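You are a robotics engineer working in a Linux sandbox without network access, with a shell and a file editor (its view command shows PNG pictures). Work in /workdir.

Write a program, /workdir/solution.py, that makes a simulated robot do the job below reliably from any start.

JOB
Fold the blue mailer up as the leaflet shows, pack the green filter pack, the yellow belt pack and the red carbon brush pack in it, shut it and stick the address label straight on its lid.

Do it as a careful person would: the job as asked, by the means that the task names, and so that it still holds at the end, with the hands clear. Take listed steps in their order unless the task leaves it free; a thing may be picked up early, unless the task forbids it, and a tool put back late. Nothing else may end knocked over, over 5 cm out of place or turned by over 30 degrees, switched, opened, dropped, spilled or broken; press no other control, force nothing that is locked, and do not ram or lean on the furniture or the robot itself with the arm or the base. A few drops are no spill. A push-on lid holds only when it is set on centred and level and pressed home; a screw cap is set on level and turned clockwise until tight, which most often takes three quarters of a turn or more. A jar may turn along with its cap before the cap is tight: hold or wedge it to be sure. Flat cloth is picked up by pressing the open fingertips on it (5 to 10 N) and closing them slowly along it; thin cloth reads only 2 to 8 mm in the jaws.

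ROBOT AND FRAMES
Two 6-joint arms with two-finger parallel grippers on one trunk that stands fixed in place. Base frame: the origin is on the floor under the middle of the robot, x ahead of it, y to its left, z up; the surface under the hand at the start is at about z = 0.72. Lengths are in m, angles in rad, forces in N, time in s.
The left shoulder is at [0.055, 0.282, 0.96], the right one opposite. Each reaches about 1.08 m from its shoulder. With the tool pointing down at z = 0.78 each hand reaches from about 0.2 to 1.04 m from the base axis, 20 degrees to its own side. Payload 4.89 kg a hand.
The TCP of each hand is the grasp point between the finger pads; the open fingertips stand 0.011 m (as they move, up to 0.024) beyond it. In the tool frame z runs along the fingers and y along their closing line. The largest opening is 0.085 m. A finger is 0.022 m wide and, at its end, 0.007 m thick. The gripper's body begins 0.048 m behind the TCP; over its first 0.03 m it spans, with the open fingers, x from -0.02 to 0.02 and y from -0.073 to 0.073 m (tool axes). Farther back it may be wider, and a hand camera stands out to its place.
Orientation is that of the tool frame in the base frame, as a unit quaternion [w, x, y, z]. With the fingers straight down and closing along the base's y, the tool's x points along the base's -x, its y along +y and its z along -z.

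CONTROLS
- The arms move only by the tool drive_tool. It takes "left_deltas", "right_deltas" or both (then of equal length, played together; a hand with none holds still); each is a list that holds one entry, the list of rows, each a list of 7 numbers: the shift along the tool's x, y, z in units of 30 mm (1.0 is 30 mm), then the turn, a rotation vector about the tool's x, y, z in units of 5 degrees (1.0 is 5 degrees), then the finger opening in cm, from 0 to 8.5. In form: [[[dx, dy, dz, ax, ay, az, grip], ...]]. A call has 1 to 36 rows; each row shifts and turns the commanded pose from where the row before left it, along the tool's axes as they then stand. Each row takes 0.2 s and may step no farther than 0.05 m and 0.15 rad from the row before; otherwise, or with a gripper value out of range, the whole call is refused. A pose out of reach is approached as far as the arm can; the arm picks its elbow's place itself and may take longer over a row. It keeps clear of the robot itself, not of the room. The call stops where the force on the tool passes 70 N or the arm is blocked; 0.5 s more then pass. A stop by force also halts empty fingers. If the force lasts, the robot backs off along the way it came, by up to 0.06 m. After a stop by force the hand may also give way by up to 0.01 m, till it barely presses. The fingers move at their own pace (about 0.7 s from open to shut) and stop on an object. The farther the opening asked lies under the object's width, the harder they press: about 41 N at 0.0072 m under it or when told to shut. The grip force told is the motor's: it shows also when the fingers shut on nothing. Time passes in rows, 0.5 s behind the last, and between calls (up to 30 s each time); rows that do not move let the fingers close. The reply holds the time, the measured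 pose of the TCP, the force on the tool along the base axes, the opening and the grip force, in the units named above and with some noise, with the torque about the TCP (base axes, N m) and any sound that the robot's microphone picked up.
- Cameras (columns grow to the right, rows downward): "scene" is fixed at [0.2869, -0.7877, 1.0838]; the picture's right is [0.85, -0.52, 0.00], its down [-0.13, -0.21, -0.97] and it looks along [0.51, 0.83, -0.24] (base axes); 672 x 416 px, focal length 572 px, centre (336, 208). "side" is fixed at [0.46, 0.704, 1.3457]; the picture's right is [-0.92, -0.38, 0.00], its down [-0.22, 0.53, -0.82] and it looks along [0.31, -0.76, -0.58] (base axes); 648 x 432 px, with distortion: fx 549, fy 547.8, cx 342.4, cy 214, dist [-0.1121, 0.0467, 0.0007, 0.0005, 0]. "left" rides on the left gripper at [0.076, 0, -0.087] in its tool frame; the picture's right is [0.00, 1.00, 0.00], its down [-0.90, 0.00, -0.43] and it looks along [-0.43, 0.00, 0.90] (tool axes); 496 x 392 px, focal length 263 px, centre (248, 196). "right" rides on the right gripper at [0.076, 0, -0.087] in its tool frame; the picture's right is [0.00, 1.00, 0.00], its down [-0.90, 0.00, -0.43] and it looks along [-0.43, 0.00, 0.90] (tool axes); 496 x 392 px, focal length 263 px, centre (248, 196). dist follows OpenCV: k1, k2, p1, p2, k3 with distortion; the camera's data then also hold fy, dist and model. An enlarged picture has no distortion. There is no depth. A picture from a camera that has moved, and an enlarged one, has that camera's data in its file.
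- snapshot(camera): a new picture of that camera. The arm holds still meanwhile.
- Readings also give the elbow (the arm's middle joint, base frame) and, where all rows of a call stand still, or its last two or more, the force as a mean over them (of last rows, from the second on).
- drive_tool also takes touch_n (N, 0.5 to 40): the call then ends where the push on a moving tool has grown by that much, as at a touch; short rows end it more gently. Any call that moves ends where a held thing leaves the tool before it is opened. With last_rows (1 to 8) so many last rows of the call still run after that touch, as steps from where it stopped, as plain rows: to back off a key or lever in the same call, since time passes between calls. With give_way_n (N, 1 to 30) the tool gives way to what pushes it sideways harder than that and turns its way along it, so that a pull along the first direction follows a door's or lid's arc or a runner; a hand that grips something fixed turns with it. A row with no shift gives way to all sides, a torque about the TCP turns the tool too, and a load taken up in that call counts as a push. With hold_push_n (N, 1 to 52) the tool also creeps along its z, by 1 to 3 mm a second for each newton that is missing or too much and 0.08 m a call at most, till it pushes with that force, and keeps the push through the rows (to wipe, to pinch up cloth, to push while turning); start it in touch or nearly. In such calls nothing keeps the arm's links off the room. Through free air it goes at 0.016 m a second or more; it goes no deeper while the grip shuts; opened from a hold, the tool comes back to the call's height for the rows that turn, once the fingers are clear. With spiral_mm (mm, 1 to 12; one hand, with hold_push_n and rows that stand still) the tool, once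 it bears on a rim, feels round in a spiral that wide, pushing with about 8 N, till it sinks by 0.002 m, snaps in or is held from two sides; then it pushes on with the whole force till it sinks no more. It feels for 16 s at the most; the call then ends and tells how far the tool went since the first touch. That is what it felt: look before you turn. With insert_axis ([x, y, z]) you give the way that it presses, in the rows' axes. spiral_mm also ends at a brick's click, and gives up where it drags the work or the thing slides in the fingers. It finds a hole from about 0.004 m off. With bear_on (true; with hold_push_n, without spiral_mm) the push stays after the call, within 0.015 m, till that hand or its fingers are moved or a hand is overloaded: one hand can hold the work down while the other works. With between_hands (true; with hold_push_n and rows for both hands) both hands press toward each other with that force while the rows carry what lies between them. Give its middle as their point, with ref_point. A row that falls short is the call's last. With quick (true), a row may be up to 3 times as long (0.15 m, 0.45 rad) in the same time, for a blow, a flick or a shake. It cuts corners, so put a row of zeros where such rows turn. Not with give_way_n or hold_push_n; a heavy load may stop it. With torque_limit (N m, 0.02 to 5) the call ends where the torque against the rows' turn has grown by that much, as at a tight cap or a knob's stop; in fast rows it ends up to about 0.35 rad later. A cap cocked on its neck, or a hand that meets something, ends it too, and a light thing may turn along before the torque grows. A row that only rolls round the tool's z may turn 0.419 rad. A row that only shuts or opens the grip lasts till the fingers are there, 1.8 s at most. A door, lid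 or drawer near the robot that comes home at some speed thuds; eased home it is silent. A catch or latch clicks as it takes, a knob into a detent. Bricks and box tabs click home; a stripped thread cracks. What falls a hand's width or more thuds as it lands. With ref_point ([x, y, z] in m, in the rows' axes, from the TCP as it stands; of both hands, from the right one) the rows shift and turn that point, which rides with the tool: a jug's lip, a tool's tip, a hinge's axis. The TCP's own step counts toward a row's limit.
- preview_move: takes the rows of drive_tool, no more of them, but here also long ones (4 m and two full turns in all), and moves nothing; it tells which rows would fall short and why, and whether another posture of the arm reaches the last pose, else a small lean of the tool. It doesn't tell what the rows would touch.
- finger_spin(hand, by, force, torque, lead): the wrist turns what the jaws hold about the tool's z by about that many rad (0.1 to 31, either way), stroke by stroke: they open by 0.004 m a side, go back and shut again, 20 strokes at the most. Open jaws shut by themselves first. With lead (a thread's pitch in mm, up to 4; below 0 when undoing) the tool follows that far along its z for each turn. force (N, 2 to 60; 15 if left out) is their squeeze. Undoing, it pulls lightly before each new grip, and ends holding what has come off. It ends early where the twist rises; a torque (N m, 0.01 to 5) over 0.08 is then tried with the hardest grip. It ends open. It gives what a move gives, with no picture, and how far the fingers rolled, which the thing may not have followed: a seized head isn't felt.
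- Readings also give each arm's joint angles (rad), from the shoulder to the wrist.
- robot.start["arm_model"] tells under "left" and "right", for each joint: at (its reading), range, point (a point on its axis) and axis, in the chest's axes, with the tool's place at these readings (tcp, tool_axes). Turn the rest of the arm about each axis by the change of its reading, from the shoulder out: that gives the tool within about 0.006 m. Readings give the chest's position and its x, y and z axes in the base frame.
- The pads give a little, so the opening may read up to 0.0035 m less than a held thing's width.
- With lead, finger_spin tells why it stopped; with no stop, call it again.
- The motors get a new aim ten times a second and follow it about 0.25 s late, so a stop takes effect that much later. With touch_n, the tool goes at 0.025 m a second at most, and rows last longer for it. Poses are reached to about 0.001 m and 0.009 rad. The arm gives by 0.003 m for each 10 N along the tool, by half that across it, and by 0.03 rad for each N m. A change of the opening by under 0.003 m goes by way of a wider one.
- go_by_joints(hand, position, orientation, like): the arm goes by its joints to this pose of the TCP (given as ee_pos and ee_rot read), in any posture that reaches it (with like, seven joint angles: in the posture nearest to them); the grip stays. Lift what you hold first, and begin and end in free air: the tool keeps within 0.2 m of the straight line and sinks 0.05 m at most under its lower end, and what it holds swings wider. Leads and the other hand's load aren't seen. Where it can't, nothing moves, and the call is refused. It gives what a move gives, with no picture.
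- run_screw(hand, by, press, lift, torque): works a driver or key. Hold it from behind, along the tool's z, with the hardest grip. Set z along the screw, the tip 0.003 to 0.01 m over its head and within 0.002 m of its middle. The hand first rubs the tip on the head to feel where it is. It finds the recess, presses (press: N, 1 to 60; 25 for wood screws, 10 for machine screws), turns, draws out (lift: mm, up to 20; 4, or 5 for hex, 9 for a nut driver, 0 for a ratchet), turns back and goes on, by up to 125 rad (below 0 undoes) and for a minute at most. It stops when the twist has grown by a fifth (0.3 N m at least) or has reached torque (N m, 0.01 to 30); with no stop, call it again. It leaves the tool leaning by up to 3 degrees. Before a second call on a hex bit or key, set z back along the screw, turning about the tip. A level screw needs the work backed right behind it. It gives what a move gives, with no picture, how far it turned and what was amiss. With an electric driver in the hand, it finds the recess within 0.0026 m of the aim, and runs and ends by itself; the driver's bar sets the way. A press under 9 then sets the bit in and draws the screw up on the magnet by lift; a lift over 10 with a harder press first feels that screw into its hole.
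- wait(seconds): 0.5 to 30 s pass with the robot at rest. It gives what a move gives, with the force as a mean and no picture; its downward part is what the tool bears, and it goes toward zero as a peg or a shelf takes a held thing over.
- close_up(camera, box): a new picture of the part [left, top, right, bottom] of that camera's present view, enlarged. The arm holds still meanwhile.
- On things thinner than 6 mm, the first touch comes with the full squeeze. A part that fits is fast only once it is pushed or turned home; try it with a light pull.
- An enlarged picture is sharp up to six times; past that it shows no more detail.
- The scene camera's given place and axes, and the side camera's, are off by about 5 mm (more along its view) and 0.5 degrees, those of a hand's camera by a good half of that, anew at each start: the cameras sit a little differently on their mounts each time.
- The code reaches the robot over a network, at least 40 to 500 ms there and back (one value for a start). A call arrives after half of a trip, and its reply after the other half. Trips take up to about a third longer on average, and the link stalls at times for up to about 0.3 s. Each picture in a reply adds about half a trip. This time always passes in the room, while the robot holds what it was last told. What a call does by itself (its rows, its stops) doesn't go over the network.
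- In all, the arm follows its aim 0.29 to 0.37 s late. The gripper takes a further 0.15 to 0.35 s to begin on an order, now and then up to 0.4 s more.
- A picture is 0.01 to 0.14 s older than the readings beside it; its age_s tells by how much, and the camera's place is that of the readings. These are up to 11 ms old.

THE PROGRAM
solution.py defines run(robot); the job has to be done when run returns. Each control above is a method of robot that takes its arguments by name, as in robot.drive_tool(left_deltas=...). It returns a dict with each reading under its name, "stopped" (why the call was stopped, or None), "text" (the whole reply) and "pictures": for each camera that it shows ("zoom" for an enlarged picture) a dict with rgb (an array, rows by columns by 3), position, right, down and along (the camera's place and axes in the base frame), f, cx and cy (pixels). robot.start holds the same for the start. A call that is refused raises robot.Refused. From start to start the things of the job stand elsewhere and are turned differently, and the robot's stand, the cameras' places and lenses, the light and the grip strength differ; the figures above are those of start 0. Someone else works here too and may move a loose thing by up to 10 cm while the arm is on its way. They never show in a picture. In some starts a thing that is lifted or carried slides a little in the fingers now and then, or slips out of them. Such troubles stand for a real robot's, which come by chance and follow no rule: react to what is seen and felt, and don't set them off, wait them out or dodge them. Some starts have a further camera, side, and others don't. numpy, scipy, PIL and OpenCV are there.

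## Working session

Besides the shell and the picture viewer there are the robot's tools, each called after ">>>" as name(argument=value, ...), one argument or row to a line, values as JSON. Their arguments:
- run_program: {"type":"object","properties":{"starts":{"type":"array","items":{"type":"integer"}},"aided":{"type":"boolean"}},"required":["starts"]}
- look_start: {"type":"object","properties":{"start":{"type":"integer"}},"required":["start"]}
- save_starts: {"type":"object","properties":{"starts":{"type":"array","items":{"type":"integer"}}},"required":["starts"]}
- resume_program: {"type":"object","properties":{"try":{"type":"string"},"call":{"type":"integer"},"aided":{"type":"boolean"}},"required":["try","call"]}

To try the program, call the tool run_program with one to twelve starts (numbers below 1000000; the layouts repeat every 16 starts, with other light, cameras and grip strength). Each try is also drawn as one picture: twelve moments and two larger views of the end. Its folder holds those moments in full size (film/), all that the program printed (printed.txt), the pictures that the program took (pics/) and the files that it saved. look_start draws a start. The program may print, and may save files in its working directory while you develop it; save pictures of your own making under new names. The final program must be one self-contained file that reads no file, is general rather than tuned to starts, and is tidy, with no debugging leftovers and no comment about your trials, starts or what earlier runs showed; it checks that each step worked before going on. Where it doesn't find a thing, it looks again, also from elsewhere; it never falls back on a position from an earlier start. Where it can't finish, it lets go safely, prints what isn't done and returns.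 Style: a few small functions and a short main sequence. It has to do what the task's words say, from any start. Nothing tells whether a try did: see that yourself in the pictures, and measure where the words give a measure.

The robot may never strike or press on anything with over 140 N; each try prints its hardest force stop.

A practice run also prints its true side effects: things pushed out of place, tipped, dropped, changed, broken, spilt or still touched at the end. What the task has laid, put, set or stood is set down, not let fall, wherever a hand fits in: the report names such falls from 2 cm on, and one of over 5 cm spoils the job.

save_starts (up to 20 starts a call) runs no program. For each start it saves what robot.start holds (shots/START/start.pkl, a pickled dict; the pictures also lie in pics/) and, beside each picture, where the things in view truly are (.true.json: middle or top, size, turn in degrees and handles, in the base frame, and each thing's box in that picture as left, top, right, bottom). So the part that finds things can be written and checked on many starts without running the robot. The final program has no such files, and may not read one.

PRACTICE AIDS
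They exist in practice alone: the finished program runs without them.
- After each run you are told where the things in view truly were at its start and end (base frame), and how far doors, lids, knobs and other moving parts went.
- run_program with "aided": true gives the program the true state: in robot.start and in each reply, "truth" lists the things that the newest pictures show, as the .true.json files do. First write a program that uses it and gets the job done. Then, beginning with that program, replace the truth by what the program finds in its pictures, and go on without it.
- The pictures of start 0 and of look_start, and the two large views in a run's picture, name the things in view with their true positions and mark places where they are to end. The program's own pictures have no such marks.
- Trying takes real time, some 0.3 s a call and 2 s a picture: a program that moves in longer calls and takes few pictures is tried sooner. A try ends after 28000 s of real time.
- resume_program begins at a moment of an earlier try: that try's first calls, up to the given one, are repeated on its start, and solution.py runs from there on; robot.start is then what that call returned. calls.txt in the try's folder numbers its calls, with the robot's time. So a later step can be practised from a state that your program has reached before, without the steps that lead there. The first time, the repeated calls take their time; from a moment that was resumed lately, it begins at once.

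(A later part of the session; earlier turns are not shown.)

View /tmp/m.png

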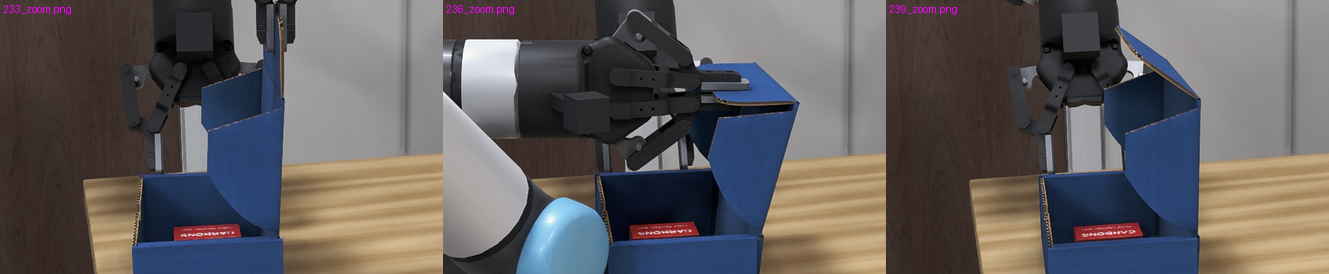

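```bash
cd /workdir; ls; wc -l src/*.py
```

```text
__pycache__
base.py
build.sh
dev.py
devfoot.py
dry.py
ed.py
exp.py
extra.py
geo.py
kin.py
last.sh
lay.py
main.py
mont.py
off.py
ortho0.png
paths.py
pics
proto.py
runs
sheet.sh
shots
sm.sh
solution.py
src
start0
steps.py
summ.py
t_ear.py
t_ear2.py
t_start.py
t_tuck.py
tables.pkl
tail.sh
top.py
  197 src/a_base.py
  227 src/b_vision.py
  104 src/c_motion.py
   83 src/d_survey.py
   67 src/e_slide.py
  222 src/f_fold.py
   97 src/g_pack.py
   87 src/h_shut.py
   53 src/i_label.py
   69 src/z_main.py
 1206 total
```

```bash
cd /workdir; cat src/a_base.py src/c_motion.py src/h_shut.py src/z_main.py
```

```text
"""Fold the blue mailer, pack it, shut it and stick the address label on its lid.

Lengths are in mm, angles in degrees. A pose is that of the fingertips. Unless another frame
is given it is in the mailer's frame: origin on the table under the middle of its floor,
u toward the lid, v to the left, z up. A side is +1 for left and -1 for right.
"""
import re
from contextlib import suppress
from functools import partial
from typing import NamedTuple

import cv2
import numpy as np
from scipy.ndimage import map_coordinates
from scipy.spatial.transform import Rotation

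LEFT, RIGHT = 1, -1
SIDES = (LEFT, RIGHT)
HAND = {LEFT: "left", RIGHT: "right"}
TABLE_HEIGHT = 720.0
ramp = np.interp


class Trouble(Exception):
    """A step has not worked."""


# ---------------------------------------------------------------- geometry

def vec(*values):
    return np.array(values, float)


def sin(angle):
    return np.sin(np.radians(angle))


def cos(angle):
    return np.cos(np.radians(angle))


def rot_u(a):
    return np.array([[1, 0, 0], [0, cos(a), -sin(a)], [0, sin(a), cos(a)]])


def rot_v(a):
    return np.array([[cos(a), 0, sin(a)], [0, 1, 0], [-sin(a), 0, cos(a)]])


def rot_z(a):
    return np.array([[cos(a), -sin(a), 0], [sin(a), cos(a), 0], [0, 0, 1]])


def wrap(angle, period=360):
    return (angle + period / 2) % period - period / 2


def span(start, end, step):
    return np.linspace(start, end, int(np.ceil(abs(end - start) / step)) + 1)


def lean(u=0, v=0, roll=0):
    """Tool axes: fingers down, rolled about the vertical, the wrist leaning toward +u and +v."""
    return rot_u(-v) @ rot_v(u) @ rot_z(roll) @ np.diag([-1.0, 1.0, -1.0])


def finger_reach(gap):
    """How far the fingertips stand beyond the TCP."""
    return ramp(gap, [0, 20, 40, 60, 85], [23.8, 23.8, 22.4, 19, 10.7])


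class Pose(NamedTuple):
    tip: np.ndarray
    axes: np.ndarray
    gap: float = 0
    step: float = 45  # the longest row on the way here

    def by(self, u, v, z):
        return self._replace(tip=self.tip + (u, v, z))

    def back(self, length):
        return self._replace(tip=self.tip - length * self.axes[:, 2])

    def open(self, gap):
        return self._replace(gap=gap)

    def slow(self, step):
        return self._replace(step=step)

    def turned(self, centre, turn):
        return self._replace(tip=centre + turn @ (self.tip - centre), axes=turn @ self.axes)

    def tcp(self):
        return self.back(finger_reach(self.gap)).tip


class Frame(NamedTuple):
    """An upright frame, given in the robot's base frame."""
    x: float
    y: float
    z: float
    yaw: float

    def world(self, points):
        return np.asarray(points) @ rot_z(self.yaw).T + self[:3]

    def local(self, points):
        return (np.asarray(points) - self[:3]) @ rot_z(self.yaw)

    def shifted(self, u, v, z=0, yaw=0):
        return Frame(*self.world((u, v, z)), self.yaw + yaw)

    def world_pose(self, pose):
        return pose._replace(tip=self.world(pose.tip), axes=rot_z(self.yaw) @ pose.axes)

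    def local_pose(self, pose):
        return pose._replace(tip=self.local(pose.tip), axes=rot_z(-self.yaw) @ pose.axes)


# ---------------------------------------------------------------- the things of the job

CARD = 3.0
WALL_U, WALL_V, RIM = 53.7, 98.5, 66.7  # creases round the floor, height of the walls
PACKS = {"green": (82, 50, 18), "red": (58, 36, 18), "yellow": (86, 42, 17)}
LABEL, FEEDER, FEEDER_OFFSET = (70, 90), (118, 120, 75), 48


def rectangle(u0, u1, v0, v1):
    return [(u0, v0), (u1, v0), (u1, v1), (u0, v1)]


def anticlockwise(outline):
    points = np.array(outline, np.float32)
    points = points if cv2.contourArea(points, oriented=True) > 0 else points[::-1]
    return np.c_[points, np.zeros(len(points))]


def cut_blank():
    """Each panel of the flat blank: its parent, its crease (0: at u, 1: at v), its outline."""
    ear = np.array([(57.3, 95.7), (57.3, 141), (61, 144.7), (99, 144.7), (113.5, 120), (114.7, 95.7)])
    wing = np.array([(120, 87.5), (126, 105), (137, 120), (163, 142.5), (194.5, 142.5), (214, 87.5)])
    tuck = [(221.5, -83), (261, -83), (274, -78), (279, -65), (279, 65), (274, 78), (261, 83), (221.5, 83)]
    panels = {"floor": (None, 0, 0, rectangle(-WALL_U, WALL_U, -WALL_V, WALL_V)),
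              "front": ("floor", 0, -WALL_U, rectangle(-116.7, -WALL_U, -95.7, 95.7)),
              "back": ("floor", 0, WALL_U, rectangle(WALL_U, 117.5, -95.7, 95.7)),
              "lid": ("back", 0, 117.5, rectangle(117.5, 221.5, -87.5, 87.5)),
              "tuck": ("lid", 0, 221.5, tuck)}
    for s, name in HAND.items():
        panels[name + " front ear"] = ("front", 1, s * 95.7, ear * (-1, s))
        panels[name + " back ear"] = ("back", 1, s * 95.7, ear * (1, s))
        panels[name + " wing"] = ("lid", 1, s * 87.5, wing * (1, s))
        panels[name + " outer"] = ("floor", 1, s * WALL_V, rectangle(-55.3, 55.3, s * WALL_V, s * 162.2))
        panels[name + " top"] = (name + " outer", 1, s * 162.2, rectangle(-51, 51, s * 162.2, s * 168.8))
        panels[name + " inner"] = (name + " top", 1, s * 168.8, rectangle(-48.3, 48.3, s * 168.8, s * 230.5))
    return {name: (*panel[:3], anticlockwise(panel[3])) for name, panel in panels.items()}


PANELS = cut_blank()


def folded(angles):
    """Turn and shift that bring each panel's middle plane from the flat blank to its place."""
    places = {None: (np.eye(3), vec(0, 0, CARD / 2))}
    for name, (parent, axis, at, _) in PANELS.items():
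        angle = angles.get(name, 0) * np.sign(at)
        turn, pivot = rot_u(angle) if axis else rot_v(-angle), np.eye(3)[axis] * at
        outer, shift = places[parent]
        places[name] = outer @ turn, outer @ (pivot - turn @ pivot) + shift
    return places


def mailer_faces(angles):
    places, half = folded(angles), vec(0, 0, CARD / 2)
    return [face @ places[name][0].T + places[name][1] for name, (*_, outline) in PANELS.items()
            for face in (outline + half, outline[::-1] - half)]


def flat_face(length, width):
    return anticlockwise(rectangle(-length / 2, length / 2, -width / 2, width / 2))


def block_faces(length, width, height):
    foot = flat_face(length, width)
    top = foot + (0, 0, height)
    return [top] + [np.array([foot[i - 1], foot[i], top[i], top[i - 1]]) for i in range(4)]


def gripper_parts(gap):
    """Corners of convex pieces that enclose the two fingers and the body, from the fingertips."""
    def piece(sections):
        return np.array([(x, y, -h) for xs, ys, h in sections for x in xs for y in ys])
    inner, pad, link = gap / 2 - 1, (-12, 12), (-21, 21)
    parts = [piece([(pad, (inner, inner + 10), -2), (pad, (inner, inner + 18), 8), (pad, (inner, inner + 20), 42)]),
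             piece([(link, (inner - 3, 36 + 0.42 * gap), 36), (link, (0, 66 + 0.13 * gap), 66), (link, (0, 70), 108)])]
    return parts + [part * (1, -1, 1) for part in parts] + [piece([((-56, 101), (-45, 45), h) for h in (88, 320)])]


# ---------------------------------------------------------------- motion

ROW_TURN = 0.14
SHOULDER, ARM_REACH, WRIST = vec(60, 420, 960), 905, 266  # the left arm's; the wrist lies behind the fingertips


def overreach(side, wrist):
    return np.linalg.norm(wrist - SHOULDER * (1, side, 1)) - ARM_REACH


def stepped(start, path):
    """The path cut into poses that lie one row apart."""
    poses = []
    for end in path:
        turn = Rotation.from_matrix(start.axes.T @ end.axes).as_rotvec()
        shift = end.tcp() - start.tcp()
        count = int(max(1, np.ceil(np.linalg.norm(shift) / end.step), np.ceil(np.linalg.norm(turn) / ROW_TURN)))
        for share in np.arange(1, count + 1) / count:
            axes = start.axes @ Rotation.from_rotvec(turn * share).as_matrix()
            poses.append(end._replace(tip=start.tcp() + shift * share + axes[:, 2] * finger_reach(end.gap), axes=axes))
        start = end
    return poses


def rows_for(start, poses):
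    rows = []
    for a, b in zip([start] + poses, poses):
        turn = Rotation.from_matrix(a.axes.T @ b.axes).as_rotvec(degrees=True)
        rows.append([float(x) for x in (*a.axes.T @ (b.tcp() - a.tcp()) / 30, *turn / 5, b.gap / 10)])
    return rows


class Cell:
    """The robot, and what is known about the things before it."""

    def __init__(self, robot):
        self.robot, self.reading, self.heard = robot, robot.start, ""
        self.aim = {side: self.hand(side) for side in SIDES}
        self.mounts = {side: np.zeros(6) for side in SIDES}
        self.box = self.table = self.label = None
        self.angles, self.packs = {}, {}

    def gap(self, side):
        return float(np.clip(1000 * self.reading[HAND[side] + "_finger_gap"], 0, 85))

    def force(self, side):
        return np.array(self.reading[HAND[side] + "_ft_force"], float)

    def hand(self, side, gap=None):
        """The measured pose in the base frame."""
        gap = self.gap(side) if gap is None else gap
        axes = Rotation.from_quat(np.roll(self.reading[HAND[side] + "_ee_rot"], -1)).as_matrix()
        return Pose(1000 * np.array(self.reading[HAND[side] + "_ee_pos"]) + axes[:, 2] * finger_reach(gap), axes, gap)

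    def where(self, side, frame=None):
        return (frame or self.box).local_pose(self.aim[side]).slow(45)

    def settle(self, *sides):
        """Take the measured pose as the commanded one: after a stop, or in free air."""
        for side in sides:
            self.aim[side] = self.hand(side, self.aim[side].gap)

    def move(self, side, *path, **options):
        return self.move_both({side: path}, **options)

    def move_both(self, paths, frame=None, rest=0, **options):
        """Follow the paths together and rest for some rows; False if a touch has ended it."""
        paths = {side: [(frame or self.box).world_pose(pose) for pose in path] for side, path in paths.items()}
        for _ in range(12):
            paths = {side: stepped(self.aim[side], path) for side, path in paths.items()}
            count, rest = max(map(len, paths.values())) + rest, 0
            paths = {side: path + path[-1:] * (count - len(path)) for side, path in paths.items()}
            rows = {HAND[side] + "_deltas": [rows_for(self.aim[side], path[:36])] for side, path in paths.items()}
            self.reading = self.robot.drive_tool(**rows, **options)
            self.heard += "".join(line for line in self.reading["text"].splitlines() if line.startswith("heard"))
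            stop = self.reading["stopped"] or "".join(re.findall(r"out of reach.*", self.reading["text"]))
            row = re.search(r"row (\d+)", stop)
            done = int(row[1]) if row else min(count, 36)
            self.aim.update({side: path[done - 1] for side, path in paths.items()})
            if stop:
                self.settle(*paths)
                if "as much as was asked" in stop:
                    return False
                if "left the tool" in stop:
                    done -= 1
                elif "out of reach" not in stop:
                    self.settle(*SIDES)
                    raise Trouble(stop)
            if done == count:
                return True
            paths = {side: path[done:] for side, path in paths.items()}
        raise Trouble("a move was stopped again and again")

    def views(self, *sides, pictures=None):
        hands = {side: self.hand(side) for side in SIDES}
        return [View((pictures or self.robot.snapshot(camera=HAND[side])["pictures"])[HAND[side]], side, self.mounts[side], hands)
                for side in sides]

    def look_from(self, poses, frame=None):
        self.move_both({side: [pose] for side, pose in poses.items()}, frame, rest=1)
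        self.settle(*poses)
        return self.views(*poses)




# ---------------------------------------------------------------- shutting the lid

def brace(cell, side):
    """Hold the mailer down by the top of a side wall, clear of the lid."""
    top = Pose(vec(-4, side * 104, 64), lean(0, side * 26, -side * 90), 62)
    cell.move(side, top.by(0, side * 70, 60), top.by(0, side * 8, 15), *[top.by(0, 0, 6)] * 2, top.by(0, 0, -12).slow(3), rest=1)


def release_brace(cell, side):
    cell.move(side, cell.where(side).by(0, side * 30, 80))


def behind_wing(side, angle):
    along, push = vec(-sin(angle), side * cos(angle), 0), vec(-cos(angle), -side * sin(angle), 0)
    axes = lean(ramp(angle, [-15, 30, 150], [10, -10, -28]), side * ramp(angle, [90, 150], [50, 30]))
    hinge = vec(ramp(angle, [-20, 0, 30, 70, 130], [66, 58, 48, 55, 69]), side * 87.5, 0)
    pose = pushing(hinge + 42 * along, push, along, axes)
    return pose.by(0, 0, 117 - pose.tip[2])


def fold_wing(cell, side):
    other_folded = cell.angles.get(HAND[-side] + " wing", 0) > 45
    (brace if other_folded else grip_wall)(cell, -side)
    inward, outward = ([behind_wing(side, angle) for angle in sweep] for sweep in (span(-22, 150, 9), span(150, 65, 14)))
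    cell.move(side, inward[0].by(-60, side * 90, 30), inward[0].by(0, side * 50, 15), *inward, rest=8)
    cell.move(side, *outward, outward[-1].by(-40, side * 50, 40))
    (release_brace if other_folded else release_wall)(cell, -side)


def lid_edge(rise):
    """The middle of the crease between lid and tuck when the lid stands this far above level."""
    return vec(WALL_U - 104 * cos(rise), 0, 65.3 + 104 * sin(rise))


def on_tuck(angle):
    """Pinching the tuck and turning it while the lid tips back; from 65 degrees one fingertip pushes on."""
    turn, gap = min(angle, 65), ramp(angle, [65, 85], [0, 40])
    edge = lid_edge(ramp(angle, [30, 65], [93, 115]))
    tip = edge + ramp(angle, [65, 90], [28, 36]) * vec(-sin(angle), 0, cos(angle))
    return Pose(tip - gap / 2 * vec(cos(turn), 0, sin(turn)) + (0, -30, 0), lean(-turn, 0, 90), gap)


def fold_tuck(cell):
    start = np.clip(cell.angles.get("tuck", 0), 0, 55)
    brace(cell, LEFT)
    grip, end = on_tuck(start), on_tuck(104)
    cell.move(RIGHT, grip.back(60).by(-70, -140, 0).open(60), grip.back(60).open(60),
              *map(grip.open, (60, 40, 25, 15, 8, 0, 0)), rest=2)
    if not 0.8 < cell.gap(RIGHT) < 6:
        raise Trouble("the tuck is not in the fingers")
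    cell.move(RIGHT, *map(on_tuck, span(start, 65, 4)), rest=1)
    cell.move(RIGHT, *map(on_tuck, span(65, 104, 3.5)), rest=6)
    cell.move(RIGHT, end.by(-15, 0, 28).slow(8), end.by(-45, 0, 50).slow(10), end.by(-100, 0, 75), end.by(-110, 0, 120))
    release_brace(cell, LEFT)


def on_lid(rise):
    return lid_edge(rise) + 33 * vec(cos(rise), 0, -sin(rise)) + CARD / 2 * vec(sin(rise), 0, cos(rise)) + (0, 15, 0)


def astride_lid(rise, tuck):
    """One fingertip on the lid and one on the tuck."""
    droop = tuck - rise
    low = lid_edge(rise) - 36 * vec(cos(droop), 0, sin(droop)) + CARD / 2 * vec(-sin(droop), 0, cos(droop)) + (0, 15, 0)
    line = on_lid(rise) - low
    return Pose(low + line / 2, lean(-np.degrees(np.arctan2(line[2], line[0])), 0, 90), np.linalg.norm(line))


def lowering_lid(rise):
    turn, gap = ramp(rise, [17, 26], [10, 34]), ramp(rise, [17, 26], [48, 40])
    return Pose(on_lid(rise) - gap / 2 * vec(cos(turn), 0, sin(turn)), lean(-turn, 0, 90), gap)


def shut_lid(cell):
    """Bring the lid down with the tuck curled in behind the front wall, and press it shut."""
    brace(cell, LEFT)
    draw = [Pose(lid_edge(rise) + (-32, 15, -12), lean(ramp(rise, [58, 75, 98], [15, 10, 0]), 0, 90), 85) for rise in span(98, 58, 5)]
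    curl = [astride_lid(ramp(t, [0, 0.4, 0.8, 1], [60, 45, 35, 26]), ramp(t, [0, 0.8, 1], [50, 118, 116])) for t in span(0.2, 1, 0.045)]
    cell.move(RIGHT, draw[0].by(0, -150, 70), draw[0].by(0, 0, 65), *draw, curl[0], rest=1)
    cell.move(RIGHT, *curl, rest=1)
    cell.move(RIGHT, *map(lowering_lid, span(26, 8, 1.5)), rest=2)
    top = Pose(vec(-32, 0, RIM), lean(0, 0, 90))
    cell.move(RIGHT, lowering_lid(8).by(0, 0, 25), *[top.by(0, 0, 40)] * 4, top.by(0, 0, 22), top.by(0, 0, -6).slow(3), rest=6)
    cell.move(RIGHT, top.by(0, 0, 15).slow(4), top.by(0, -60, 100))
    release_brace(cell, LEFT)


# ---------------------------------------------------------------- the job

def creases(side, angle, *parts):
    return {f"{HAND[side]} {part}": angle for part in parts}


def ears(wall):
    return {f"{name} {wall} ear": -17 for name in HAND.values()}


JOB = [  # what is done, how, and at what angles the creases should stand afterward
    ("find the things", survey, None),
    ("slide the blank to the table's edge", slide_to_edge, None),
    ("fold the front wall", fold_front, {"front": 87, **ears("front")}),
    ("raise the lid", raise_lid, {"back": 40}),
    ("fold the back wall", fold_back, {"back": 87, **ears("back")}),
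    ("fold the left ears", partial(fold_ears, side=LEFT), creases(LEFT, 88, "front ear", "back ear")),
    ("fold the right ears", partial(fold_ears, side=RIGHT), creases(RIGHT, 88, "front ear", "back ear")),
    ("lock the right wall", partial(lock_side, side=RIGHT), creases(RIGHT, 90, "outer", "top", "inner")),
    ("lock the left wall", partial(lock_side, side=LEFT), creases(LEFT, 90, "outer", "top", "inner")),
    ("put the packs in", pack_all, {}),
    ("fold the left wing", partial(fold_wing, side=LEFT), creases(LEFT, 90, "wing")),
    ("fold the right wing", partial(fold_wing, side=RIGHT), creases(RIGHT, 90, "wing")),
    ("fold the tuck", fold_tuck, {"tuck": 70}),
    ("shut the lid", shut_lid, {"lid": 90}),
    ("peel the label", peel_label, None),
    ("stick the label on", stick_label, {})]


def let_go(cell):
    """Set down what is carried, open the fingers and draw the hands up."""
    cell.settle(*SIDES)
    base = Frame(0, 0, 0, 0)
    for side in SIDES:
        if cell.gap(side) > 30 and cell.gap(side) > cell.aim[side].gap + 3 and cell.aim[side].axes[2, 2] < -0.9:
            pose = cell.where(side, base)
            cell.move(side, pose.by(0, 0, TABLE_HEIGHT + 10 - pose.tip[2]).slow(5), frame=base, touch_n=4)
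        pose = cell.where(side, base).open(min(cell.gap(side) + 30, 85))
        cell.move(side, *[pose] * 4, pose.back(25).by(0, 0, 90).slow(15), frame=base)


def attempt(cell, action, expected):
    """Carry out a step and check it; after a failure, let go and see how things stand."""
    try:
        action(cell)
        if expected is not None:
            measure(cell, expected)
            for name, angle in expected.items():
                if angle > 0 and cell.angles[name] < angle - 14:
                    raise Trouble(f"the {name} crease stands at {cell.angles[name]:.0f} degrees")
        return True
    except (Trouble, cell.robot.Refused) as trouble:
        print("Trouble:", trouble)
    with suppress(Trouble, cell.robot.Refused):
        let_go(cell)
        if cell.table:
            measure(cell, expected or {})
    return False


def run(robot):
    cell = Cell(robot)
    for done, (_, action, expected) in enumerate(JOB):
        if not any(attempt(cell, action, expected) for _ in range(3)):
            print("Not done:", "; ".join(name for name, *_ in JOB[done:]))
            return
    print("The mailer is folded, packed, shut and labelled.")
```

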